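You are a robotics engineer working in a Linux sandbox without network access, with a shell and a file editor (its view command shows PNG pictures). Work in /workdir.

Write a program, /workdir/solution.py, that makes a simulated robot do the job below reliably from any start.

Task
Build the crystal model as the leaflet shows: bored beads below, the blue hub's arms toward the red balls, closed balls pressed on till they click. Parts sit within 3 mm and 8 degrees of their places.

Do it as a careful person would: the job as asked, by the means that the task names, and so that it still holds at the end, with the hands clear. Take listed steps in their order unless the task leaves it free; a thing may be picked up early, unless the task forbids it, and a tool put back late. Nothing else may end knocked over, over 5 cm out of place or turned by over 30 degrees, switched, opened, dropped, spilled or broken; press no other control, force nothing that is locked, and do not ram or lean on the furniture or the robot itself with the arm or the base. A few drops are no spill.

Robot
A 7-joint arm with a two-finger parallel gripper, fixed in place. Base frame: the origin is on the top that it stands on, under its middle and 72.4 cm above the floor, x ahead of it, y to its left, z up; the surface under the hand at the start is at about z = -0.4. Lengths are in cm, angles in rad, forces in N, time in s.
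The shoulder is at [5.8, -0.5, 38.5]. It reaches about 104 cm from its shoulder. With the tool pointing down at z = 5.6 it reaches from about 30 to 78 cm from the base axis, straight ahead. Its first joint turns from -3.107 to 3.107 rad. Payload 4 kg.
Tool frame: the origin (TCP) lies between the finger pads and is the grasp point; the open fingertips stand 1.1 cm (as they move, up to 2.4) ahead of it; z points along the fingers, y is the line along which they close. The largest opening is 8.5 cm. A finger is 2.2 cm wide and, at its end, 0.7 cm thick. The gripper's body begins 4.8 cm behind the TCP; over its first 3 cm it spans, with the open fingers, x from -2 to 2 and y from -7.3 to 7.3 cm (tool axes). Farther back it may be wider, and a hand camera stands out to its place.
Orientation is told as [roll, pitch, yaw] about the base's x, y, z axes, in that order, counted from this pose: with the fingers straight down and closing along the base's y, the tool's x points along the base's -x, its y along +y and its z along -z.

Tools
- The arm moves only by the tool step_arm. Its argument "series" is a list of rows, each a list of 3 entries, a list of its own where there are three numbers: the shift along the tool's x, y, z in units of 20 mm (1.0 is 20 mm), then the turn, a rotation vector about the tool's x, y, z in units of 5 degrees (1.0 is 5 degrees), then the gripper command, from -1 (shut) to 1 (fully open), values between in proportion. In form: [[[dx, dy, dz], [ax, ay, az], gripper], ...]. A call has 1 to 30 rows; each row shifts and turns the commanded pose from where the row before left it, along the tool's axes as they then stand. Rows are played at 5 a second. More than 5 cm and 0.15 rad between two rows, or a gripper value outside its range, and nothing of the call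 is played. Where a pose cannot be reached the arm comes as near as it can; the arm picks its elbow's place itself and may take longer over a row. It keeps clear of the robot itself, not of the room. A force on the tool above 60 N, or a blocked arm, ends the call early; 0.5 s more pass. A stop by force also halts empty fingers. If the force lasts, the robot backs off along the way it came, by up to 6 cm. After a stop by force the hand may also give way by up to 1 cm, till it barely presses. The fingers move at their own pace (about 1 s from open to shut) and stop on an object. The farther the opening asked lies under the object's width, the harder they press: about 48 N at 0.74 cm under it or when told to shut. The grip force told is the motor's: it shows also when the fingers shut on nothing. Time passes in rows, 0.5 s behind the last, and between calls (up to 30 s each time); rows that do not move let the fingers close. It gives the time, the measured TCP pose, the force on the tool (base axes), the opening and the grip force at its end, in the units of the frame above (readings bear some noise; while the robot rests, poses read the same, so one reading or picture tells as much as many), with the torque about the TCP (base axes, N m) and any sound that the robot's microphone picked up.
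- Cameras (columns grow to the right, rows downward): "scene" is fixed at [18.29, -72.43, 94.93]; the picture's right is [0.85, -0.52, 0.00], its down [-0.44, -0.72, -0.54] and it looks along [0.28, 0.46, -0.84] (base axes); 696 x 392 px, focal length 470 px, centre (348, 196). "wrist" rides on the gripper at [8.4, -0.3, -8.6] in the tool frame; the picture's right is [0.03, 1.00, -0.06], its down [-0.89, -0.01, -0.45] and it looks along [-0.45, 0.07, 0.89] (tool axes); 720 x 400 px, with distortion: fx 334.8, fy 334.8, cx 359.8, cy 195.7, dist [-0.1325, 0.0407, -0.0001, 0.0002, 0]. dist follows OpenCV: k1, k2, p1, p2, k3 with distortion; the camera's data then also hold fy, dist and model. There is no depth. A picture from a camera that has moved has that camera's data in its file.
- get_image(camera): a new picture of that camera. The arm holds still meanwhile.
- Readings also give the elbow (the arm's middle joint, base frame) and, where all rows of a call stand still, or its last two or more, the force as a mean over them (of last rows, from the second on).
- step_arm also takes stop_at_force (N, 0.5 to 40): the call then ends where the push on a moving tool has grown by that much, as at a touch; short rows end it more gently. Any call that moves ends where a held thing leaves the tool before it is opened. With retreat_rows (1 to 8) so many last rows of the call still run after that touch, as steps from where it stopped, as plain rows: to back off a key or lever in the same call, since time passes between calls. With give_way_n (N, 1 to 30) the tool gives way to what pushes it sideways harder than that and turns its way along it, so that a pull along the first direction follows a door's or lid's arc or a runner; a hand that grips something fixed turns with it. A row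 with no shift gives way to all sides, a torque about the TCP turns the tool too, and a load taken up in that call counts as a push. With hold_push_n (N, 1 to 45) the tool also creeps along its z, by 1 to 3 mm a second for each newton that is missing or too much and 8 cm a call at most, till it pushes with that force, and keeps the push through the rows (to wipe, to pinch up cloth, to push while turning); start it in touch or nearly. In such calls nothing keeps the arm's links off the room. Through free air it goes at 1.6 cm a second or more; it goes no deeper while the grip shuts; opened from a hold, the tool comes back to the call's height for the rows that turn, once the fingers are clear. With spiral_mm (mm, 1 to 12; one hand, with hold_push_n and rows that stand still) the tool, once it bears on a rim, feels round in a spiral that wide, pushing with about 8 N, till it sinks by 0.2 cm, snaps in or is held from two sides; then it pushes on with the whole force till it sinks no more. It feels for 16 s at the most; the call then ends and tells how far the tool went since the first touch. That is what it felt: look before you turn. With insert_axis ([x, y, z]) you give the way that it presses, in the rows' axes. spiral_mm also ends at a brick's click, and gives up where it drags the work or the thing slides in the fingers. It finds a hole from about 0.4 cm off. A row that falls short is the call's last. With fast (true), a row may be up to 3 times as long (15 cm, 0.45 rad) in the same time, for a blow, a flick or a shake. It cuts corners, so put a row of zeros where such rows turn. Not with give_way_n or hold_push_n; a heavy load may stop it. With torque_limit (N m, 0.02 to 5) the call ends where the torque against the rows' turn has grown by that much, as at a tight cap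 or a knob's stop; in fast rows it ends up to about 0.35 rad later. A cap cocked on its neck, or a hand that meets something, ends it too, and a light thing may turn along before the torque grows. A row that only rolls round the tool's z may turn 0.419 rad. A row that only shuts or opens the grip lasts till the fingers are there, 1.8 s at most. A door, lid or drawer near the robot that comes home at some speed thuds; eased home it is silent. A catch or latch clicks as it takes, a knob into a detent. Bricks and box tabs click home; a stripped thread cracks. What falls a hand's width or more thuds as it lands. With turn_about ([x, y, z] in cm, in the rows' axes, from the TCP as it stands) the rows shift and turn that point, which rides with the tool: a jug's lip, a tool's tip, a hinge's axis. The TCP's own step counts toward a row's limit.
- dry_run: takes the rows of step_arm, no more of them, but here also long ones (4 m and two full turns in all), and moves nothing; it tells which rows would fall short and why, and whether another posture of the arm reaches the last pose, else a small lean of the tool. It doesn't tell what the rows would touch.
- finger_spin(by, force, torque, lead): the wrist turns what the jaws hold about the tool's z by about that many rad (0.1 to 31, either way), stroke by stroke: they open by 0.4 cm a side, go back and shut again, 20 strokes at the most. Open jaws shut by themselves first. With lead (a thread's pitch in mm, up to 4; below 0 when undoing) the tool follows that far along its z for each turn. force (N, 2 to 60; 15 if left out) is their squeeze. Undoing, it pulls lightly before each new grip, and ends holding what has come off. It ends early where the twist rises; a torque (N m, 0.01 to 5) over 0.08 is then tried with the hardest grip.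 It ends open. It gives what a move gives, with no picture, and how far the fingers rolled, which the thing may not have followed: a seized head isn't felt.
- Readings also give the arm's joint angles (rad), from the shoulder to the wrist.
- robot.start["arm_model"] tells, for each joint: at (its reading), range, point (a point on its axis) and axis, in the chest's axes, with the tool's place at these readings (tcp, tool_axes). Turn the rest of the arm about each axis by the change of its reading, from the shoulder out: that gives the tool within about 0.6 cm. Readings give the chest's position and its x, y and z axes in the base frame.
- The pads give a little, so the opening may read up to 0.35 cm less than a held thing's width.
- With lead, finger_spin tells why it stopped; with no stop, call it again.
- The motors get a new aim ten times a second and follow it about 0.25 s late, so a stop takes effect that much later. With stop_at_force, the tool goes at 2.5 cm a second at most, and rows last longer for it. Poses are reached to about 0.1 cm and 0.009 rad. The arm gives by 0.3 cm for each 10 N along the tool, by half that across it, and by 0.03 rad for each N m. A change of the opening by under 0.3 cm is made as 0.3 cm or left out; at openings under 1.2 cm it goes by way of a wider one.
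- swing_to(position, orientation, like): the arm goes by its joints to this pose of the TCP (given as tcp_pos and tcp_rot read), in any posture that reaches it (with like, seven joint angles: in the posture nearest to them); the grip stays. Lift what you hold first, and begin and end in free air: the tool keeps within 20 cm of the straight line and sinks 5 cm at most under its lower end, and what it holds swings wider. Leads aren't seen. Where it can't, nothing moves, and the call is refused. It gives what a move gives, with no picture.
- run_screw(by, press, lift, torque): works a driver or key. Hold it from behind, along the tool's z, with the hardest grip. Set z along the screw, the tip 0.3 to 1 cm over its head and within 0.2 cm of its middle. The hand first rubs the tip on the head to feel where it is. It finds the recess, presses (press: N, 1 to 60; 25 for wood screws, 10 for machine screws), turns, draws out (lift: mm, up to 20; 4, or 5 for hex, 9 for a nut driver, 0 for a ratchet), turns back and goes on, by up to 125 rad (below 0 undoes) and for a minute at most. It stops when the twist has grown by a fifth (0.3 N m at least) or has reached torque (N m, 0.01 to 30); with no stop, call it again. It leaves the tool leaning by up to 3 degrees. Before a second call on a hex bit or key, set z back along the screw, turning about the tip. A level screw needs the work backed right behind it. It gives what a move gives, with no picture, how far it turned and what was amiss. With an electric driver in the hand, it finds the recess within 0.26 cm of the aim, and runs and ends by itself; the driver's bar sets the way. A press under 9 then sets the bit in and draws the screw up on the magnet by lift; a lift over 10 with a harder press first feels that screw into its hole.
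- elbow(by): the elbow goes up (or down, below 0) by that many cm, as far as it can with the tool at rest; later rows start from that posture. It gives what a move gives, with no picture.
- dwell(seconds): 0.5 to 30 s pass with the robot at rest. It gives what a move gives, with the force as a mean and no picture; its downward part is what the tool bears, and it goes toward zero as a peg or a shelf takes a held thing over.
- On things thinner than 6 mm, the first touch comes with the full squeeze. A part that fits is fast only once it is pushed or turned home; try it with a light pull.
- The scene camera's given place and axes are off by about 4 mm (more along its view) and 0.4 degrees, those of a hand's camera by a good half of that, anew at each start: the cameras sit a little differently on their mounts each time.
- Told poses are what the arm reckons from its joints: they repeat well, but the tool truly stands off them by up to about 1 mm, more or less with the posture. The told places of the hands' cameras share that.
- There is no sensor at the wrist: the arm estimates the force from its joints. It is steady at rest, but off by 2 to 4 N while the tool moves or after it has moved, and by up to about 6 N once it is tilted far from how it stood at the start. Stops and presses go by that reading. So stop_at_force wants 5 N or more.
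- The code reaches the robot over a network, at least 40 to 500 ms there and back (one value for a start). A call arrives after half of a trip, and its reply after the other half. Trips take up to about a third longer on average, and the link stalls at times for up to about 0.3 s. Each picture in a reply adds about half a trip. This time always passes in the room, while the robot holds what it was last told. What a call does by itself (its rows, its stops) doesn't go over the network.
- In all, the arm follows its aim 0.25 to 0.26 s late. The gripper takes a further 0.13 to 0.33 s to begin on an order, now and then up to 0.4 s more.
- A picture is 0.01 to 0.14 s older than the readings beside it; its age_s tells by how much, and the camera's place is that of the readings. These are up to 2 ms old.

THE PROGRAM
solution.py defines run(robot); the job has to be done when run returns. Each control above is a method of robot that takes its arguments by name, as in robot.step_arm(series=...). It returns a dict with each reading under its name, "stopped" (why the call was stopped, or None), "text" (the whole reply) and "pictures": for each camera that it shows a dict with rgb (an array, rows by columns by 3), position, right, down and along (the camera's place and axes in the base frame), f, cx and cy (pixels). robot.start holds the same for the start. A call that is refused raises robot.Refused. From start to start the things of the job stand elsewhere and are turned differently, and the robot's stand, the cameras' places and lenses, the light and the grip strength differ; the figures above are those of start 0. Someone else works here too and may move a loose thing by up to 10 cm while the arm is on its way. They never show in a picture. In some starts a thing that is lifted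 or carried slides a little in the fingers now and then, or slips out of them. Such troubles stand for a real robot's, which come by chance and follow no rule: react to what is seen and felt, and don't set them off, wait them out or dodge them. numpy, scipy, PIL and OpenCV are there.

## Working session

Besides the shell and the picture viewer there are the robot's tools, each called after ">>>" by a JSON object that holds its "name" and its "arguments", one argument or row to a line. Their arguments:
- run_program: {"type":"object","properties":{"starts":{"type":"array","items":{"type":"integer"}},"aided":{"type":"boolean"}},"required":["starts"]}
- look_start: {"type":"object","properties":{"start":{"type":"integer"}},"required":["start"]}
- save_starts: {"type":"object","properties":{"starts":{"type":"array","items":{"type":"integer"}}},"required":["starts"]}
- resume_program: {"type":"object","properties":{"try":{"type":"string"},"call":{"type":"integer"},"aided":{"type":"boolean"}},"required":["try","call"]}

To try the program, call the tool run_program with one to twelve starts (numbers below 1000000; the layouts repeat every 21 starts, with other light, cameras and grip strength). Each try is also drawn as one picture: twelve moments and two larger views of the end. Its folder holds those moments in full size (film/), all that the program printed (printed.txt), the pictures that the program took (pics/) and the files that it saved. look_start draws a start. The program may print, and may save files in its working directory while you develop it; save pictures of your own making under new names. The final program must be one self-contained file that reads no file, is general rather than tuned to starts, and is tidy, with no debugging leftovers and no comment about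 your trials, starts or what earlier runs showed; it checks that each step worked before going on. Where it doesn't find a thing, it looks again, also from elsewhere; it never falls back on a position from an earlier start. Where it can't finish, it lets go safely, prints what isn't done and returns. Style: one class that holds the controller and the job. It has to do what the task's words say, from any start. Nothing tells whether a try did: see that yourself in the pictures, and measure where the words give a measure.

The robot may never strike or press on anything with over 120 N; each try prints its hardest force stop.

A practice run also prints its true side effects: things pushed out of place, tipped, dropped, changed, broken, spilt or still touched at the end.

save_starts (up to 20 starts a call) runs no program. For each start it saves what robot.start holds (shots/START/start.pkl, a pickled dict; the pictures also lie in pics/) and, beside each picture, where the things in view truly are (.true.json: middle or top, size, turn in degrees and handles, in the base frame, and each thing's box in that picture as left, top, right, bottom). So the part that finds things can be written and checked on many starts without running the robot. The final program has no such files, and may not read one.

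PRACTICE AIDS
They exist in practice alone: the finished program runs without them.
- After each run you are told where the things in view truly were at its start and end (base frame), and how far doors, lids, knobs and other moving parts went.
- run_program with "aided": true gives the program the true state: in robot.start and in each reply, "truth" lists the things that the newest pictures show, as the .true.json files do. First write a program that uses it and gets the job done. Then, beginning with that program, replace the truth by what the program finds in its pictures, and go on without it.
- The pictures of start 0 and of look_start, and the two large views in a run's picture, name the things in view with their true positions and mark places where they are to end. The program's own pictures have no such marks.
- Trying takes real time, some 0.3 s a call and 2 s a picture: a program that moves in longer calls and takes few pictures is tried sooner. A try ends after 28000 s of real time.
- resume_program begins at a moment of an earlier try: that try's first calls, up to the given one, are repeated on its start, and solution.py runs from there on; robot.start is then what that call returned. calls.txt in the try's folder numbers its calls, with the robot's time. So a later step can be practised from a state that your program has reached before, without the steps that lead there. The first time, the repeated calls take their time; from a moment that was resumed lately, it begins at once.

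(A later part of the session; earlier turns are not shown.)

```bash
cd /workdir; cat src/c_find.py
```

```text
# ---------------------------------------------------------------- finding the kit

DIRECTIONS = globe(2400)


def hole_evidence(seen):
    """For each direction from a ball's middle: how much it looks like a hole, and how well it shows."""
    view, radius, channel = seen.view, RADIUS[seen.colour], 0 if seen.colour == "red" else 1
    front = DIRECTIONS @ seen.ray < -0.3
    aims = DIRECTIONS[front]
    mouth = (radius - FLAT) * aims[:, None] + 0.13 * circle(aims, 6)
    ring = unit(aims[:, None] * radius + 0.58 * circle(aims, 12))
    pixels, shown = project(view, seen.centre + radius * ring), ring @ seen.ray < -0.25
    skin = sample(view.rgb, pixels)
    around = np.sort(np.where(shown, skin[..., channel], 999), axis=1)[:, :2].mean(axis=1)
    inside = sample(view.rgb, project(view, seen.centre + mouth))[..., channel].mean(axis=1)
    coloured = skin[..., channel] > (1.4, 1.15)[channel] * skin[..., 1 - channel]
    clear = (np.mean(coloured | ~shown, axis=1) > 0.8) & (sample(view.free, pixels) > 0.99).all(axis=1)
    darkness, weight = np.zeros((2, len(DIRECTIONS)))
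    darkness[front] = np.maximum(1 - inside / (0.85 * around + 1), 0)
    weight[front] = clear * (min(seen.size, 25) / 25 * (-aims @ seen.ray - 0.22)) ** 2
    return darkness, weight


def find_hole(darkness, weight):
    """The direction of the plainest hole in summed evidence, or None."""
    score = darkness / (weight + 0.01)
    best = int(np.argmax(score))
    if score[best] < 0.2:
        return None
    near = DIRECTIONS @ DIRECTIONS[best] > 0.95
    return unit(np.maximum(score[near] - 0.5 * score[best], 0) @ DIRECTIONS[near])


def pixel_size(view, points):
    return norm(points - view.position, axis=-1, keepdims=True) / view.f


def rod_contrast(view, starts, ends, radius, count):
    """How plainly the two long edges of rods show; one value for each rod."""
    points = starts[..., None, :] + (ends - starts)[..., None, :] * np.linspace(0, 1, count)[:, None]
    side = np.cross(unit(ends - starts)[..., None, :], unit(points - view.position))
    length, side, step = norm(side, axis=-1), unit(side), 0.9 * pixel_size(view, points)
    total = 0
    for edge in (-radius, radius):
        inner, outer = (project(view, points + side * (edge + s)) for s in (-step, step))
        jump = norm(sample(view.rgb, inner) - sample(view.rgb, outer), axis=-1)
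        total = total + np.log1p(jump / 15) * (sample(view.free, inner) * sample(view.free, outer) > 0.99)
    return np.mean(total * length, axis=-1)


def placed(poses, points):
    """Points of a thing that stands at each of the poses (x, y, z, yaw)."""
    poses = np.asarray(poses, float)
    return poses[..., None, :3] + np.asarray(points, float) @ np.swapaxes(turn(poses[..., 3:] * UP), -1, -2)


def rectangle(half_x, half_y, spots):
    """Points along the four sides of a rectangle, and their outward normals."""
    normals = np.repeat([[1, 0, 0], [0, 1, 0], [-1, 0, 0], [0, -1, 0]], len(spots), axis=0).astype(float)
    along = np.cross(UP, normals) * np.tile(spots, 4)[:, None]
    return (normals + along) * [half_x, half_y, 0], normals


def line_contrast(view, poses, width=0.2):
    """How plainly the white square on the base shows, point by point, and which points are in sight."""
    points, normals = rectangle(5, 5, np.r_[-0.8:-0.15:8j, 0.15:0.8:8j])
    pixels = [project(view, placed(poses, points + PLATE_TOP * UP + s * width * normals)) for s in (0, -1, 1)]
    middle, left, right = (sample(view.grey, p) for p in pixels)
    shown = sample(view.free, pixels[1]) * sample(view.free, pixels[2]) > 0.99
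    shown &= sample(view.masks["red"], pixels[0]) + sample(view.masks["green"], pixels[0]) < 0.5
    ridge = middle - (left + right) / 2 - 0.3 * np.abs(left - right)
    return np.log1p(np.maximum(ridge, 0)) * shown, shown


def slab_contrast(view, layer, poses, half, top, width):
    """How much a layer falls off across the outline of a slab."""
    points, normals = rectangle(*half, np.linspace(-0.92, 0.92, 14))
    foot = placed(poses, points)
    outward = placed(poses, points + normals) - foot
    side_shows = np.sum((view.position - foot) * outward, axis=-1, keepdims=True) > 0
    outline = foot + np.where(side_shows, 0, top) * UP
    inner, outer = (project(view, outline + s * width * outward) for s in (-1, 1))
    shown = sample(view.free, inner) * sample(view.free, outer) > 0.99
    return np.mean(np.log1p(np.maximum(sample(layer, inner) - sample(layer, outer), 0)) * shown, axis=-1)


def find_slabs(views, colour, z, top, half, count=5):
    """Rough poses of the plainest rectangles of this size and colour, as seen from above."""
    cell, cells = 0.5, 360
    origin = np.mean([view.position for view in views], axis=0)[:2] - cell * cells / 2
    grid = np.dstack([*np.meshgrid(*[o + cell * np.arange(cells) for o in origin]),
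                      np.full((cells, cells), z + top)])
    total, weight = np.zeros((2, cells, cells), np.float32)
    for view in views:
        pixels = project(view, grid)
        shown = sample(view.free, pixels)
        total += shown * sample(view.masks[colour], pixels)
        weight += shown
    plan, found = total / (weight + 0.1), []
    inner, outer = (tuple(int((h + rim) / cell) * 2 + 1 for h in half) for rim in (-0.2, 1.6))
    for degrees in range(0, 90 if half[0] == half[1] else 180, 3):
        warp = cv2.getRotationMatrix2D((cells / 2, cells / 2), degrees, 1)
        turned = cv2.warpAffine(plan, warp, (cells, cells))
        core, whole = (cv2.boxFilter(turned, -1, size, normalize=False) for size in (inner, outer))
        score = core / np.prod(inner) - (whole - core) / (np.prod(outer) - np.prod(inner))
        for _ in range(count):
            _, value, _, spot = cv2.minMaxLoc(score)
            cv2.circle(score, spot, int(14 / cell), -1, -1)
            middle = origin + cell * cv2.invertAffineTransform(warp) @ [*spot, 1]
            found.append((value, np.r_[middle, z, np.radians(degrees)]))
    poses = []
    for value, pose in sorted(found, key=lambda f: -f[0]):
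        if value > 0.25 and all(norm(pose[:2] - other[:2]) > 14 for other in poses):
            poses.append(pose)
    return poses[:count]


def fit_board(views, pose):
    for width in (0.8, 0.25):
        def score(rows):
            poses = np.insert(rows, 2, pose[2], axis=1)
            return sum(slab_contrast(v, v.masks["wood"], poses, BOARD_HALF, BOARD_TOP, w)
                       for v in views for w in (width, width / 2))
        pose = np.insert(climb(score, pose[[0, 1, 3]], [width, width, width / 12], 2)[0], 2, pose[2])
    return pose


def find_boards(views, table, spots):
    """The two peg boards, which lie among these spots."""
    poses = find_slabs(views, "wood", table, BOARD_TOP, BOARD_HALF)
    return [fit_board(views, pose) for pose in poses if norm(spots - pose[:3], axis=1).min() < 15][:2]


def fit_base(views, pose, built=()):
    """Refines the base's pose; also gives the share of its marks that show where they should."""
    feet = [(*rod, tip - 6.5) for rod, tip in TIP.items()]
    tips = [(*rod, tip - 0.4) for rod, tip in TIP.items()]
    balls = [(sphere_near(view, colour, placed(pose, [(*rod, z)])[0]), (*rod, z))
             for view in views for colour, rod, z in built if colour != "blue"]
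    balls, height = [(seen, place) for seen, place in balls if seen and seen.rim > 0.45], pose[2]

    def outline(poses, width):
        return sum(slab_contrast(v, -v.grey, poses, (PLATE_HALF,) * 2, PLATE_TOP, width) for v in views)

    def ball_misses(poses):
        return [norm(np.cross(placed(poses, [place])[..., 0, :] - seen.centre, seen.ray), axis=-1)
                for seen, place in balls]

    def detail(poses):
        lines = sum(line_contrast(v, poses)[0].mean(axis=-1) for v in views)
        rods = sum(rod_contrast(v, placed(poses, feet), placed(poses, tips), ROD_RADIUS, 16).mean(axis=-1)
                   for v in views)
        return (lines + 2 * rods + 0.3 * outline(poses, 0.12) - 0.5 * len(views) * (poses[:, 2] - height) ** 2
                - 0.08 * sum(np.log1p((m / 0.08) ** 2) for m in ball_misses(poses)))

    rough = pose
    for width in (0.8, 0.3):
        rough = climb(lambda p: outline(p, width) + outline(p, width / 2), rough,
                      [width / 2, width / 2, 0, width / 16], 2)[0]
    pose = max((climb(detail, start, [0.06, 0.06, 0.08, 0.008], 3) for start in (pose, rough)),
               key=lambda fit: fit[1])[0]
    lines, shown = np.concatenate([line_contrast(view, pose) for view in views], axis=1)
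    hits = np.sum(lines > 0.4) + 8 * sum(m < 0.15 for m in ball_misses(pose))
    return pose, hits / max(shown.sum() + 8 * len(balls), 20)


def find_base(views, table):
    fits = [fit_base(views, pose) for pose in find_slabs(views, "dark", table, PLATE_TOP, (PLATE_HALF,) * 2)]
    pose, share = max(fits, key=lambda fit: fit[1], default=(None, 0))
    return pose if share > 0.2 else None


def find_leaflet(views, table):
    """The leaning leaflet, from print that several views share: (x, y, z, yaw) of its foot, half width."""
    sift, matcher = cv2.SIFT_create(900), cv2.BFMatcher()
    marks, points = [], [np.zeros((0, 3))]
    for view in views:
        keys, codes = sift.detectAndCompute(np.clip(view.grey ** 2, 0, 255).astype(np.uint8),
                                            view.free.astype(np.uint8))
        if len(keys) > 10:
            marks.append((view.position, rays(view, [k.pt for k in keys]), codes))
    for (here, aims, codes), (there, others, other_codes) in combinations(marks, 2):
        pairs = np.array([(m.queryIdx, m.trainIdx) for m, second in matcher.knnMatch(codes, other_codes, k=2)
                          if m.distance < 0.8 * second.distance]).reshape(-1, 2).astype(int)
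        both = np.array([aims[pairs[:, 0]], others[pairs[:, 1]]])
        spots = meet(np.array([here, there])[:, None], both)
        good = (norm(np.cross(spots - here, both[0]), axis=1) < 0.15) & (angle(*both) > 0.1)
        points.append(spots[good & (spots[:, 2] > table + 2) & (spots[:, 2] < table + 27)])
    points = np.concatenate(points)
    if len(points) < 20:
        return None
    points = points[np.unique(np.round(points / 0.7), axis=0, return_index=True)[1]]
    setback = (points[:, 2] - table) / np.tan(LEAFLET_SLOPE)
    best = (0, 0.0, 0.0)
    for yaw in np.radians(np.arange(360)):
        feet = np.sort(points @ heading(yaw + np.pi / 2) - setback)
        votes = np.searchsorted(feet, feet + 0.8) - np.arange(len(feet))
        best = max(best, (votes.max(), yaw, feet[np.argmax(votes)] + 0.4))
    votes, yaw, foot = best
    if votes < 20:
        return None
    along, back = heading(yaw), heading(yaw + np.pi / 2)
    spread = np.sort(points[np.abs(points @ back - setback - foot) < 0.5] @ along)
    ends = np.searchsorted(spread, spread + LEAFLET_WIDTH - 1)
    first = int(np.argmax(ends - np.arange(len(spread))))
    low, high = spread[first], spread[ends[first] - 1]
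    middle = along * (low + high) / 2 + back * foot + table * UP
    return np.r_[middle, yaw], LEAFLET_WIDTH - (high - low) / 2


def hub_match(view, centres, frames):
    """How well hubs at these poses fit a view. A frame's columns are two arms and the sleeve."""
    centres = np.broadcast_to(centres, (len(frames), 3))
    toward = unit(view.position - centres[0])
    skin = globe(200)
    skin = RADIUS["blue"] * skin[skin @ toward > 0.3]
    hidden, edges = np.zeros((len(frames), len(skin)), bool), 0
    for k, (radius, length) in enumerate([(ARM_RADIUS, HUB_ARM)] * 2 + [(SLEEVE_RADIUS, HUB_HALF)]):
        axis = frames[:, :, k]
        lean, along = (axis @ toward)[:, None], axis @ skin.T
        closing, slant = skin @ toward - along * lean, np.maximum(1 - lean ** 2, 1e-6)
        travel = np.maximum(-closing / slant, 0)
        miss = RADIUS["blue"] ** 2 - along ** 2 + 2 * travel * closing + travel ** 2 * slant
        hidden |= (miss < radius ** 2) & (np.abs(along + travel * lean) < length)
        for way in (axis, -axis):
            edges = edges + rod_contrast(view, centres + 1.5 * way, centres + (length - 0.1) * way, radius, 5)
    pixels = project(view, centres[:, None] + skin if np.ptp(centres, axis=0).any() else centres[0] + skin)
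    blue = (2 * sample(view.masks["blue"], pixels) - 1) * sample(view.free, pixels)
    return edges / 6 + 2 * np.mean(np.where(hidden, -blue, blue), axis=1)


def fit_hub(views, centre, upright=False):
    """The hub's frame that best fits the views, with its sleeve pointing up rather than down."""
    def score(frames):
        return sum(hub_match(view, centre, frames) for view in views)

    if upright:
        frames = turn(np.radians(np.arange(0, 90, 0.5))[:, None] * UP)
        return frames[np.argmax(score(frames))]
    axes = globe(600)[:300]
    frames = (turn(shortest_turn(UP, axes))[:, None]
              @ turn(np.radians(np.arange(0, 90, 9))[:, None] * UP)).reshape(-1, 3, 3)
    fits = []
    for frame in frames[np.argsort(-score(frames))[:8]]:
        change, value = climb(lambda rows: score(turn(rows) @ frame), np.zeros(3), [0.06] * 3, 3)
        fits.append((value, turn(change) @ frame))
    frame = max(fits, key=lambda fit: fit[0])[1]
    return frame if frame[2, 2] > 0 else frame * [1, -1, -1]


def shows_seated(view, colour, place):
    """Whether the picture shows a part of this colour at this place on a rod."""
    if colour == "blue":
        return hub_match(view, place, fit_hub([view], place, upright=True)[None])[0] > 2
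    seen = sphere_near(view, colour, place)
    return seen is not None and seen.rim > 0.3 and miss(seen, place) < 0.35


def table_height(groups):
    """From balls that lie on the table or, a step higher, on a board."""
    feet = np.array([centre_of(group)[2] - resting_height(group[0].colour) for group in groups])
    levels = np.r_[feet, feet - BOARD_TOP]
    votes = np.sum(np.abs(levels - levels[:, None]) < 0.3, axis=1) - 0.3 * np.abs(levels)
    return float(np.median(levels[np.abs(levels - levels[np.argmax(votes)]) < 0.3]))


def spots_among(places, table):
    """A grid of spots on the table between these places, so not over its edge."""
    hull = cv2.convexHull(np.float32(places)[:, None, :2])
    grid = product(np.arange(-60, 90, 2.5), np.arange(-90, 90, 2.5))
    return np.array([(*spot, table) for spot in grid if cv2.pointPolygonTest(hull, spot, True) > 0])


def resting_height(colour):
    return HUB_HALF if colour == "blue" else RADIUS[colour] - FLAT


def grip_width(colour):
    return 2 * (SLEEVE_RADIUS if colour == "blue" else RADIUS[colour])


def new_part(colour, centre, rolled):
    """What is known of a part. Failures count the tries to take it, doubts those to put it on a rod;
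    balked lists the tool frames in which the hand did not get to it."""
    return Record(colour=colour, centre=centre, frame=np.eye(3), rolled=rolled, failures=0, doubts=0, hole=None,
                  examined=False, sightings=[], views=[], balked=[], seen_from=None)


def moved_part(part, centre, frame):
    """The same part at another pose, not yet seen there."""
    moved = new_part(part.colour, centre, part.rolled)
    moved.frame, moved.failures, moved.doubts = frame, part.failures, part.doubts
    return moved


def miss(seen, point):
    """How far a sighting is from a point; its distance from the camera is less sure and counts less."""
    offset = point - seen.centre
    return norm(offset - (1 - min(3 / seen.distance, 0.5)) * (offset @ seen.ray) * seen.ray)


def add_sighting(part, seen):
    """Adds a sighting to those of a part, or begins anew with it if the part has been shifted."""
    if len(part.sightings) > 1 and miss(seen, part.centre) > 0.12 + 0.006 * seen.distance / seen.rim:
        part.sightings, part.views, part.examined = [], [], False
    part.seen_from = seen.view.position
    if part.colour == "blue":
        part.views = sorted(part.views + [seen.view], key=lambda v: norm(v.position - part.centre))[:4]
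    else:
        seen.darkness, seen.weight = hole_evidence(seen)
    del seen.view
    older = [s for s in part.sightings if angle(s.ray, seen.ray) > 0.1 or s.distance < 0.9 * seen.distance]
    part.sightings = sorted(older + [seen], key=lambda s: s.distance / s.rim)[:10]
    part.centre = centre_of(part.sightings)
    if part.colour != "blue":
        part.hole = find_hole(sum(s.darkness * s.weight for s in part.sightings),
                              sum(s.weight for s in part.sightings))


def well_seen(part):
    return any(angle(a.ray, b.ray) > 0.35 for a, b in combinations(part.sightings, 2))
```

```bash
cd /workdir; cat src/d_arm.py; sed -n 1,290p src/e_builder.py
```

```text
# ---------------------------------------------------------------- the arm and the hand

def finger_joint(gap):
    """Where a finger hangs on its inner link (y, z in the tool frame); its tip is 4.5 ahead."""
    y = gap / 2 + 0.75
    return y, np.sqrt(5.72 ** 2 - (y - 1.27) ** 2) - 7.8


def hand_spheres(gap, camera):
    """The hand as rows of x, y, z and radius in the tool frame; the fingers come first."""
    def bar(start, end, count, radius, xs):
        return [(x, *spot, radius) for spot in np.linspace(start, end, count) for x in xs]

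    y, z = finger_joint(gap)
    crank = np.arcsin(3.73 / 5.72) - np.arcsin((y - 1.27) / 5.72) - 0.1
    knuckle = (3.06 + 3.25 * np.cos(crank), -8.4 + 3.25 * np.sin(crank))
    finger = np.array(
        bar((y - 0.4, z + 4.17), (y - 0.4, z + 1.0), 8, 0.38, (-0.76, -0.25, 0.25, 0.76))
        + bar((y + 0.15, z + 3.5), (y + 0.15, z + 0.6), 6, 0.43, (-0.4, 0.4))
        + bar((y + 0.8, z - 0.2), (y + 0.8, z - 0.2), 1, 0.65, (-0.7, 0.7))
        + bar((y + 1.75, z - 0.55), knuckle, 8, 0.65, (-0.75, 0.0, 0.75))
        + bar((y, z), (1.27, -7.8), 8, 0.65, (-1.35, -0.45, 0.45, 1.35))
        + bar((3.3, -8.3), (5.0, -8.0), 2, 1.3, (0.0,)))
    body = (bar((-1.5, -5.95), (1.5, -5.95), 5, 0.95, (-0.8, 0.0, 0.8))
            + bar((-2.2, -8.3), (2.2, -8.3), 3, 2.1, (0.0,))
            + [(*(2.6 * heading(a))[:2], -11.3, 1.3) for a in np.arange(12) * np.pi / 6]
            + bar((0, -13.8), (0, -25.0), 6, 4.0, (0.0,))
            + bar((0, -28.0), (0, -HAND_LENGTH), 2, 5.5, (0.0,))
            + [(-4.3, b, c, 1.35) for b, c in product((-0.9, 0.9), (-9.3, -11.1))]
            + bar((-3.2, -15.2), (3.2, -15.2), 4, 1.7, (4.6, 6.3))
            + [(5.2, camera[1], -11.4, 1.3), (camera[0], camera[1], camera[2] - 1.4, 2.2)])
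    return np.vstack([finger, finger * [1, -1, 1, 1], body])


def hide(view, spheres):
    """Marks what these spheres cover as out of sight."""
    offsets = spheres[:, :3] - view.position
    ahead = unit(offsets) @ view.axes[2] > 0.45
    rims = spheres[ahead, None, :3] + circle(unit(offsets[ahead]), 10) * spheres[ahead, None, 3:]
    for outline in project(view, rims):
        cv2.fillPoly(view.free, [np.round(outline).astype(np.int32)], 0)


def part_spheres(colour, centre, frame):
    """A part as rows of x, y, z and radius."""
    rows = [(0, 0, 0, RADIUS[colour])]
    if colour == "blue":
        rows += [(*(r * heading(k * np.pi / 2)), ARM_RADIUS) for k in range(4) for r in (1.5, 2, 2.5, 3)]
        rows += [(0, 0, way * z, SLEEVE_RADIUS) for way in (-1, 1) for z in (1.6, 2.3, 3)]
    rows = np.array(rows, float)
    return np.c_[centre + rows[:, :3] @ frame.T, rows[:, 3]]


def carried(spheres, positions, frames):
    """Spheres of the tool frame at each of several tool poses."""
    centres = positions[..., None, :] + spheres[:, :3] @ np.swapaxes(frames, -1, -2)
    return np.concatenate([centres, np.broadcast_to(spheres[:, 3:], centres[..., :1].shape)], axis=-1)


def wrist_and_elbow(position, frame):
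    """The wrist and the raised elbow, counted from the shoulder."""
    wrist = position - HAND_LENGTH * frame[..., 2] - SHOULDER
    span = norm(wrist, axis=-1)
    rise = np.arcsin(wrist[..., 2] / span) + np.arccos(np.clip(
        (UPPER_ARM ** 2 + span ** 2 - FOREARM ** 2) / (2 * UPPER_ARM * span), -1, 1))
    return wrist, UPPER_ARM * (np.cos(rise)[..., None] * unit(wrist * LEVEL) + np.sin(rise)[..., None] * UP)


def spin_of(position, frame):
    """The tool's turn about its z, counted from 'camera away from the robot'."""
    x = (turn(shortest_turn(frame[..., 2], -UP)) @ frame)[..., 0]
    return wrap(bearing(x) - bearing(wrist_and_elbow(position, frame)[0]))


def reachable(position, frame, slack=0.0):
    """Whether the arm takes these tool poses, elbow up, with its joints well inside their ranges."""
    wrist, elbow = wrist_and_elbow(position, frame)
    side, hinge = unit(np.cross(UP, wrist)), unit(np.cross(wrist - elbow, frame[..., 2]))
    bend, roll = angle(wrist - elbow, frame[..., 2]), angle(side, hinge)
    spin = np.abs(spin_of(position, frame))
    last = angle(np.where((roll < np.pi / 2)[..., None], -hinge, hinge), frame[..., 1])
    plain_wrist = (bend > 0.3) & (roll < 1.2 + slack) & (last < 2.75 + slack)
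    straight_wrist = (np.abs(np.sum(side * frame[..., 2], axis=-1)) < 0.2 + slack) & (spin < 1.7 + slack)
    return ((norm(wrist[..., :2], axis=-1) > 26 - 5 * slack) & (norm(wrist, axis=-1) < 72 + 5 * slack)
            & (bend < 1.85 + slack) & (spin < 2.75 + slack) & (plain_wrist | straight_wrist))


def straight_path(start, end, stride):
    """Positions and frames from just after one tool pose to another, along a line."""
    twist = turn_vector(end[1] @ start[1].T)
    count = int(max(norm(end[0] - start[0]) / stride, norm(twist) / ROW_TURN)) + 1
    shares = np.arange(1, count + 1)[:, None] / count
    return start[0] + shares * (end[0] - start[0]), turn(shares * twist) @ start[1]


def sweeping_path(start, end, stride):
    """Like straight_path, but round the robot and without winding up the last joint."""
    def coordinates(position, frame):
        wrist = wrist_and_elbow(position, frame)[0]
        lean = turn(-bearing(wrist) * UP) @ shortest_turn(-UP, frame[:, 2])
        return np.r_[bearing(wrist), norm(wrist[:2]), position[2], spin_of(position, frame), lean]

    def poses(shares):
        c = first + shares[:, None] * (last - first)
        frames = turn(c[:, :1] * UP) @ turn(c[:, 4:]) @ turn((c[:, 3:4] + np.pi) * UP) @ TOOL_DOWN
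        arc = np.clip(abs(last[0] - first[0]), 0.01, 2.5)
        chord = np.sin(arc) / (np.sin(arc - shares * arc) / first[1] + np.sin(shares * arc) / last[1])
        radii = np.maximum(chord, min(first[1], last[1], 32))
        positions = SHOULDER + radii[:, None] * heading(c[:, 0]) + HAND_LENGTH * frames[..., 2]
        return positions * LEVEL + c[:, 2:3] * UP, frames

    first, last, fine = coordinates(*start), coordinates(*end), np.linspace(0, 1, 60)
    positions, frames = poses(fine)
    twists = norm(turn_vector(frames[1:] @ np.swapaxes(frames[:-1], 1, 2)), axis=1)
    steps = np.maximum(norm(np.diff(positions, axis=0), axis=1), twists * ROW_SHIFT / ROW_TURN) / stride
    effort = np.r_[0, np.cumsum(steps + 1e-9)]
    return poses(np.interp(np.linspace(0, effort[-1], int(effort[-1]) + 2)[1:], effort, fine))


def approach(position, frame):
    """The way out from a grasp on the table: the pose itself, a little higher, and well back."""
    return [(position, frame), (position + UP, frame), (position + UP - 5 * frame[..., 2], frame)]


def tool_frames(yaws, pitches, twists):
    """Tool frames for all these angles (in degrees) about the vertical, the closing line and the tool's z."""
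    angles = np.array(list(product(yaws, pitches, twists)), float)
    angles = angles[(angles[:, 1] != 0) | (angles[:, 2] == 0)]
    return Rotation.from_euler("ZYZ", angles, degrees=True).as_matrix() @ TOOL_DOWN


VIEW_FRAMES = tool_frames(range(0, 360, 20), range(0, 61, 12), range(0, 360, 20))
# A grasp may sit higher on the part, or farther back along the fingers.
GRIP_SHIFTS = [(0.0, 0.0), (0.2, 0.0), (0.45, 0.0), (0.7, 0.0), (0.15, 0.3), (0.15, 0.6)]
YAWS, LEANS = np.arange(0, 360, 7.5), (0, -8, 8, -16, 16)
ALL_GRASPS = tool_frames(YAWS, range(-64, 65, 8), range(-30, 31, 15))


def box_distance(points, middle, frame, half):
    outside = np.abs((points - middle) @ frame) - half
    return norm(np.maximum(outside, 0), axis=-1) + np.minimum(outside.max(axis=-1), 0)


def gaps_to(blocks, spheres, limit=4.0):
    """How far each sphere is from the nearest block, up to the limit. Blocks are boxes with rounded edges."""
    x, y, z, radii = rows = np.ascontiguousarray(spheres.reshape(-1, 4).T)
    gaps = np.full(len(x), limit)
    for middle, frame, half, rounding in blocks:
        extent = np.abs(frame) @ half + rounding + limit
        near = np.flatnonzero((z - radii < middle[2] + extent[2]) & (np.abs(x - middle[0]) - radii < extent[0])
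                              & (np.abs(y - middle[1]) - radii < extent[1]))
        if len(near):
            distance = box_distance(rows[:3, near].T, middle, frame, half) - rounding - radii[near]
            gaps[near] = np.minimum(gaps[near], distance)
    return gaps.reshape(spheres.shape[:-1])


def upright_block(foot, height, half=(0, 0), rounding=0.0, yaw=0.0):
    return np.asarray(foot) + height / 2 * UP, turn(yaw * UP), np.r_[half, height / 2], rounding


def ball_blocks(spheres):
    return [(row[:3], np.eye(3), np.zeros(3), row[3]) for row in spheres]


ROBOT_STAND = [
    upright_block((1.5, 4.5, 6.5), 4.2, half=(10.5, 17.5), rounding=1.0),
    upright_block((6, 0, 10), 30, rounding=6.5),
    upright_block((-6, 16.5, 10), 90, rounding=4.0),
] + [upright_block((0, 0, -2), 9, half=(11.3, 3), yaw=k * np.pi / 6) for k in range(6)]


def strip_of(spots):
    """The middle of the strip that the spots lie in, and its direction away from the robot."""
    middle = np.mean(spots, axis=0)
    along = np.linalg.svd((spots - middle) * LEVEL, full_matrices=False)[2][0]
    return middle, along * np.sign(along @ middle)


def walls_round(spots):
    """Directions and distances where walls may stand: past the strip's ends and on the robot's other side."""
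    middle, along = strip_of(spots)
    back = np.cross(UP, along) * -np.sign(np.cross(UP, along) @ middle)
    return [(along, max(spots @ along) + 18), (-along, max(18 - min(spots @ along), 12)), (back, 22)]


def roomiest(costs, gaps_of, least):
    """Yields the candidates that have the least gap, cheapest first; crowding counts as cost."""
    order = np.argsort(costs)[:np.isfinite(costs).sum()]
    for first in range(0, len(order), 160):
        batch = order[first:first + 160]
        gaps = gaps_of(batch)
        crowding = 0.02 * np.exp(-2 * np.maximum(gaps, 0)).sum(axis=1) - np.minimum(gaps.min(axis=1), 1)
        for k in np.argsort(costs[batch] + crowding):
            if gaps[k].min() > least:
                yield batch[k]


# ---------------------------------------------------------------- the job

class CrystalBuilder:
    """The controller and the job. A step that fails raises RuntimeError and is tried anew."""

    def __init__(self, robot):
        self.robot, self.reading = robot, robot.start
        self.aim, self.arrival, self.gap, self.clicked = self.pose(), None, FULL_GAP, False
        pictures, (position, frame) = robot.start["pictures"], self.aim
        self.gains = {name: [white_gains(picture)] for name, picture in pictures.items()}
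        self.camera = (pictures["wrist"]["position"] - position) @ frame
        self.sight = np.asarray(pictures["wrist"]["along"]) @ frame
        self.mount, self.view = np.zeros(7), None
        self.table, self.base, self.leaflet, self.boards, self.walls = 0.0, None, None, [], []
        self.parts, self.built, self.held, self.spots = [], [], None, None

    # ------------------------------------------------------------ moving

    def pose(self):
        frame = Rotation.from_euler("xyz", self.reading["tcp_rot"]).as_matrix() @ TOOL_DOWN
        return np.array(self.reading["tcp_pos"], float), frame

    def rows(self, poses):
        rows, (here, facing) = [], self.aim
        for position, frame in poses:
            shift, twist = (position - here) @ facing, np.degrees(turn_vector(facing.T @ frame))
            rows.append([(shift / 2).tolist(), (twist / 5).tolist(), 2 * self.gap / FULL_GAP - 1])
            here, facing = position, frame
        return rows

    def follow(self, path, **options):
        """Plays a path and tells whether it ran to its end. The aim tracks the commanded pose."""
        poses = list(zip(*path))
        for first in range(0, len(poses), 30):
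            chunk = poses[first:first + 30]
            self.reading, self.view = self.robot.step_arm(series=self.rows(chunk), **options), None
            (goal, facing), (position, frame) = chunk[-1], self.pose()
            twist, stopped = turn_vector(frame @ facing.T), bool(self.reading["stopped"])
            if stopped:
                way = unit(goal - self.aim[0])
                goal = goal + way * ((position - goal) @ way)
            trust = 1.0 if norm(position - goal) > 0.8 or norm(twist) > 0.05 else 0.25
            self.aim = goal + trust * (position - goal), turn(trust * twist) @ facing
            self.clicked |= any(sound in str(self.reading.get("heard")) for sound in ("snap", "click"))
            self.check_load()
            if stopped:
                return False
        return True

    def move(self, position, frame=None, stride=2.5, **options):
        goal = position, self.aim[1] if frame is None else frame
        return self.follow(straight_path(self.aim, goal, stride), **options)

    def grip(self, gap):
        self.gap = float(min(gap, FULL_GAP))
        self.move(*self.aim)

    def rise(self, height=HIGH + 6):
        """Straight up to this height, or out of the model."""
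        self.move(self.aim[0] * LEVEL + max(self.aim[0][2], self.table + height) * UP)

    def route(self, goal):
        """Paths that lead to the goal clear of everything, no higher than they must be; or None."""
        for height in (0, 10, 15, 20, 24, 28, 32, 36, 42):
            start, end = ((p + max(self.table + height - p[2], 0) * UP, f) for p, f in (self.aim, goal))
            sweep = sweeping_path(start, end, 1.5)
            easy = reachable(*sweep, slack=0.25)
            if not easy[np.argmax(easy):].all() or self.gaps(*sweep).min() < 2.2:
                continue
            if all(self.gaps(*straight_path(low, high, 1.0)).min() > min(self.gaps(*low).min() - 0.3, 0.3)
                   for low, high in ((self.aim, start), (goal, end))):
                rise, sink = ([straight_path(a, b, 3.0)] if norm(a[0] - b[0]) > 0 else []
                              for a, b in ((self.aim, start), (end, goal)))
                return rise + [sweeping_path(start, end, ROW_SHIFT)] + sink
        return None

    def travel(self, goal, onward=()):
        """Goes to the goal if there is a way, and if the arm can go on from there through more poses."""
        paths = self.route(goal)
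        if paths is None:
            return False
        droop = (SHOULDER + wrist_and_elbow(*self.aim)[1] - self.reading["elbow"])[2]
        if droop > 2.5:
            self.reading = self.robot.elbow(by=float(droop))
        poses = [pose for path in paths for pose in list(zip(*path))[::-len(path[0]) // 8][::-1]]
        if self.robot.dry_run(series=self.rows(poses + list(onward))).get("would fall short"):
            return False
        self.arrival = None
        if not all(self.follow(path) for path in paths):
            raise RuntimeError("the arm was stopped on its way")
        self.arrival = goal
        return True

    def unwind(self):
        """Rises over the leaflet's height and turns the last joint back from the end of its range."""
        self.rise(LEAFLET_LENGTH + 3)
        wound = self.reading["joint angles"][6]
        self.move(self.aim[0], turn((np.clip(wound, -1.5, 1.5) - wound) * UP) @ self.aim[1])

    # ------------------------------------------------------------ the room

    def place_of(self, rod, height):
        return placed(self.base, [(*rod, height)])[0]

    def blocks(self, without=None):
        """Everything the hand has to keep clear of."""
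        blocks, arm = list(ROBOT_STAND), self.arm_spheres(*self.aim)
        for way, distance in self.walls:
            distance = max(distance, max(arm[:, :3] @ way + arm[:, 3]) + 3)
            blocks.append(upright_block(way * (distance + 50), 200, half=(50, 200), yaw=bearing(way)))
        if self.base is None:
            return blocks + [upright_block(-UP, LEAFLET_LENGTH * np.sin(LEAFLET_SLOPE), half=(200, 200))]
        for board in self.boards:
            blocks.append(upright_block(board[:3], BOARD_TOP, np.add(BOARD_HALF, 0.25), yaw=board[3]))
            blocks += [upright_block(foot, 3.1, rounding=0.4) for foot in placed(board, [(*p, 0) for p in PEGS])]
        if self.leaflet:
            foot, half_width = self.leaflet
            frame = turn(foot[3] * UP) @ turn([LEAFLET_SLOPE, 0, 0])
            half = np.array([half_width, LEAFLET_LENGTH / 2, 9.0])
            blocks.append((foot[:3] + frame @ (half * [0, 1, -1]), frame, half, 0.8))
        # Where a ball has rolled up against something, that thing can't reach any farther.
        balls = np.reshape([(*p.centre, RADIUS[p.colour]) for p in self.parts if len(p.sightings) > 1], (-1, 4))
        blocks = [(*block[:3], block[3] + gaps_to([block], balls, limit=0.0).min(initial=0)) for block in blocks]
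        blocks.append(upright_block((self.table - 50) * UP, 50, half=(200, 200)))
        blocks.append(upright_block(self.base[:3], PLATE_TOP, (PLATE_HALF + 0.1,) * 2, yaw=self.base[3]))
        for rod, tip in TIP.items():
            blocks.append(upright_block(self.place_of(rod, 0), tip - 0.2, rounding=ROD_RADIUS))
        for colour, rod, height in self.built:
            blocks += ball_blocks(part_spheres(colour, self.place_of(rod, height), turn(self.base[3] * UP)))
        for part in self.parts:
            if part is not without:
                blocks += ball_blocks(part_spheres(part.colour, part.centre, part.frame))
        return blocks

    def arm_spheres(self, positions, frames, gap=None):
        """Hand and forearm at these poses: the hand as it is now, or empty and opened to a gap."""
        spheres = hand_spheres(self.reading["finger_gap"] if gap is None else gap, self.camera)
        if self.held and gap is None:
            spheres = np.vstack([spheres, part_spheres(self.held.colour, self.held.centre, self.held.frame)])
        wrist, elbow = wrist_and_elbow(positions, frames)
        forearm = SHOULDER + np.moveaxis(np.linspace(wrist, elbow, 7), 0, -2)
        return np.concatenate([carried(spheres, positions, frames), np.insert(forearm, 3, 5.5, axis=-1)], axis=-2)

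    def gaps(self, positions, frames, gap=None, without=None):
        return gaps_to(self.blocks(without), self.arm_spheres(positions, frames, gap))

    def in_line_of_sight(self, eyes, target, without=None):
        way = eyes - target
        steps = np.minimum(np.arange(3.0, 45.0, 1.0)[:, None], norm(way, axis=-1)[..., None, None])
        spheres = np.insert(target + steps * unit(way)[..., None, :], 3, 0.0, axis=-1)
        solid = [block for block in self.blocks(without) if block[3] + block[2].min() > 0.55]
        return gaps_to(solid, spheres, limit=1.0).min(axis=-1) > 0.5

    # ------------------------------------------------------------ looking

    def picture(self, camera="wrist"):
        picture = self.robot.get_image(camera=camera)["pictures"][camera]
        if self.spots is None:
            self.gains[camera].append(white_gains(picture))
        view = make_view(picture, np.median(self.gains[camera], axis=0))
        if camera == "wrist":
            correct_mount(view, self.mount)
            hide(view, carried(hand_spheres(self.reading["finger_gap"], self.camera), *self.pose()))
        return view

    def look(self):
        self.view = self.picture()
        if self.base is not None:
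            self.notice(self.view)
        return self.view

    def look_at(self, target, side, slant, distance):
        """Takes a picture from about this side (a bearing) and slant from above; None if there is no way."""
        frames = np.tile(VIEW_FRAMES, (3, 1, 1))
        distances = distance * np.repeat([1.0, 1.25, 1.6], len(VIEW_FRAMES))
        eyes = target - distances[:, None] * (frames @ self.sight)
        positions = eyes - frames @ self.camera
        costs = (angle(eyes - target, np.cos(slant) * UP + np.sin(slant) * heading(side))
                 + 0.2 * angle(frames[..., 2], -UP) + 0.6 * distances / distance
                 + 0.04 * np.abs(spin_of(positions, frames) - spin_of(*self.aim)))
        costs[~reachable(positions, frames)] = np.inf
        if self.gap < FULL_GAP and not self.held and self.gaps(*self.aim, FULL_GAP).min() > 1:
            self.grip(FULL_GAP)
        choices = (k for k in roomiest(costs, lambda k: self.gaps(positions[k], frames[k]), 2.6)
                   if self.base is None or self.in_line_of_sight(eyes[k], target))
        if any(self.travel((positions[k], frames[k])) for k in islice(choices, 0, 24, 3)):
            return self.look()
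        return None

    def loose_sightings(self, view, rim):
        """Balls in the picture whose sizes fit their lying on the table or a board."""
        sightings = [seen for colour in RADIUS for seen in find_spheres(view, colour)]
        return [seen for seen in sightings if seen.rim > (0.3 if seen.colour == "blue" else rim)
                and abs(seen.centre[2] - self.table - 3) < 2.2 + 0.06 * seen.distance]

    def notice(self, view):
        """Brings the list of loose parts up to date with a picture."""
        sightings = self.loose_sightings(view, 0.4)
        threaded = [(colour, rod, height) for colour, _, rod, height in PLACES if height == LOW] + self.built
        seated = [(colour, self.place_of(rod, height)) for colour, rod, height in threaded]
        unmatched = list(seated)
        for part in list(self.parts):
            near = [s for s in sightings if s.colour == part.colour and miss(s, part.centre) < 1.2]
            if near:
                seen = min(near, key=lambda s: miss(s, part.centre))
                sightings = [s for s in sightings if s is not seen]
                add_sighting(part, seen)
                if any(norm(part.centre - place) < 1.2 for _, place in seated):
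                    self.forget(part)
            elif self.has_gone(view, part):
                self.forget(part)
            else:
                unmatched.append((part.colour, part.centre))
        for seen in (s for s in sightings if self.wanted(s.colour)):
            known = any(colour == seen.colour and norm(np.cross(centre - seen.centre, seen.ray)) < 1.2
                        for colour, centre in unmatched)
            if not known and seen.distance < 60 and self.in_line_of_sight(view.position, seen.centre):
                self.parts.append(new_part(seen.colour, seen.centre, rolled=self.spots is not None))
                add_sighting(self.parts[-1], seen)

    def wanted(self, colour):
        return sum(place[0] == colour for place in PLACES[len(self.built):])

    def forget(self, part):
        self.parts = [other for other in self.parts if other is not part]

    def has_gone(self, view, part):
        disc = part.centre + 0.7 * circle(unit(part.centre - view.position), 8)
        return (norm(part.centre - view.position) < 60 and in_sight(view, disc).all()
                and sample(view.masks[part.colour], project(view, disc)).mean() < 0.2
                and self.in_line_of_sight(view.position, part.centre, part))

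    def scene_spots(self):
        """Rough places of the balls that the fixed camera shows."""
        view = self.picture("scene")
        return [at_height(view, seen.ray, self.table + 2) for seen in self.loose_sightings(view, 0.55)]

    def sweep(self, spots, turned):
        """Pictures of the whole strip that these spots lie in, each from another side."""
        middle, along = strip_of(spots)
        reach = (spots - middle) @ along
        stations = np.linspace(reach.min() + 2, reach.max() - 2, 7)
        for station, side, slant in zip(stations, (3.1, 4.4, 5.5, 1.2, 2.4, 4.2, 3.1), (0.5, 0.7, 0.2) * 3):
            view = self.look_at(middle + station * along, bearing(along) + side + turned, slant, 42)
            if view:
                yield view

    def survey(self):
        """Calibrates the hand camera and finds the table, the base, the boards, the leaflet and the parts."""
        self.unwind()
        views = []
        for turned in (0.0, 1.0, -1.0):
            spots = np.array(self.scene_spots())
            if len(spots) < 5:
                spots = 50 * heading(np.array([-1.0, 0.0, 1.0]) + 0.5 * turned)
            else:
                self.walls = walls_round(spots)
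            views += self.sweep(spots, turned)
            groups = self.agreed_balls(views)
            if len(groups) < 5:
                continue
            self.mount = calibrate(groups)
            for view in views:
                correct_mount(view, self.mount)
            groups = self.agreed_balls(views)
            self.table = table_height(groups)
            base, self.leaflet = find_base(views, self.table), find_leaflet(views, self.table)
            self.boards = find_boards(views, self.table, spots_among(list(map(centre_of, groups)), self.table))
            if base is not None and (turned < 0 or self.leaflet and len(self.boards) == 2):
                self.base = base
                for view in views:
                    self.notice(view)
                places = np.array([part.centre for part in self.parts if len(part.sightings) > 1])
                self.spots, self.walls = spots_among(places, self.table), walls_round(places)
                return
        raise RuntimeError("the base was not found")

    def agreed_balls(self, views):
        sightings = [s for view in views for s in self.loose_sightings(view, 0.65) if s.colour != "blue"]
        return [group for group in group_sightings(sightings) if len(group) > 1]

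    def search(self, colour):
        """Looks for parts that are not on the list: where the fixed camera shows one, then everywhere."""
        def count():
            return sum(part.colour == colour for part in self.parts)

        known = count()
        for spot in self.scene_spots():
```

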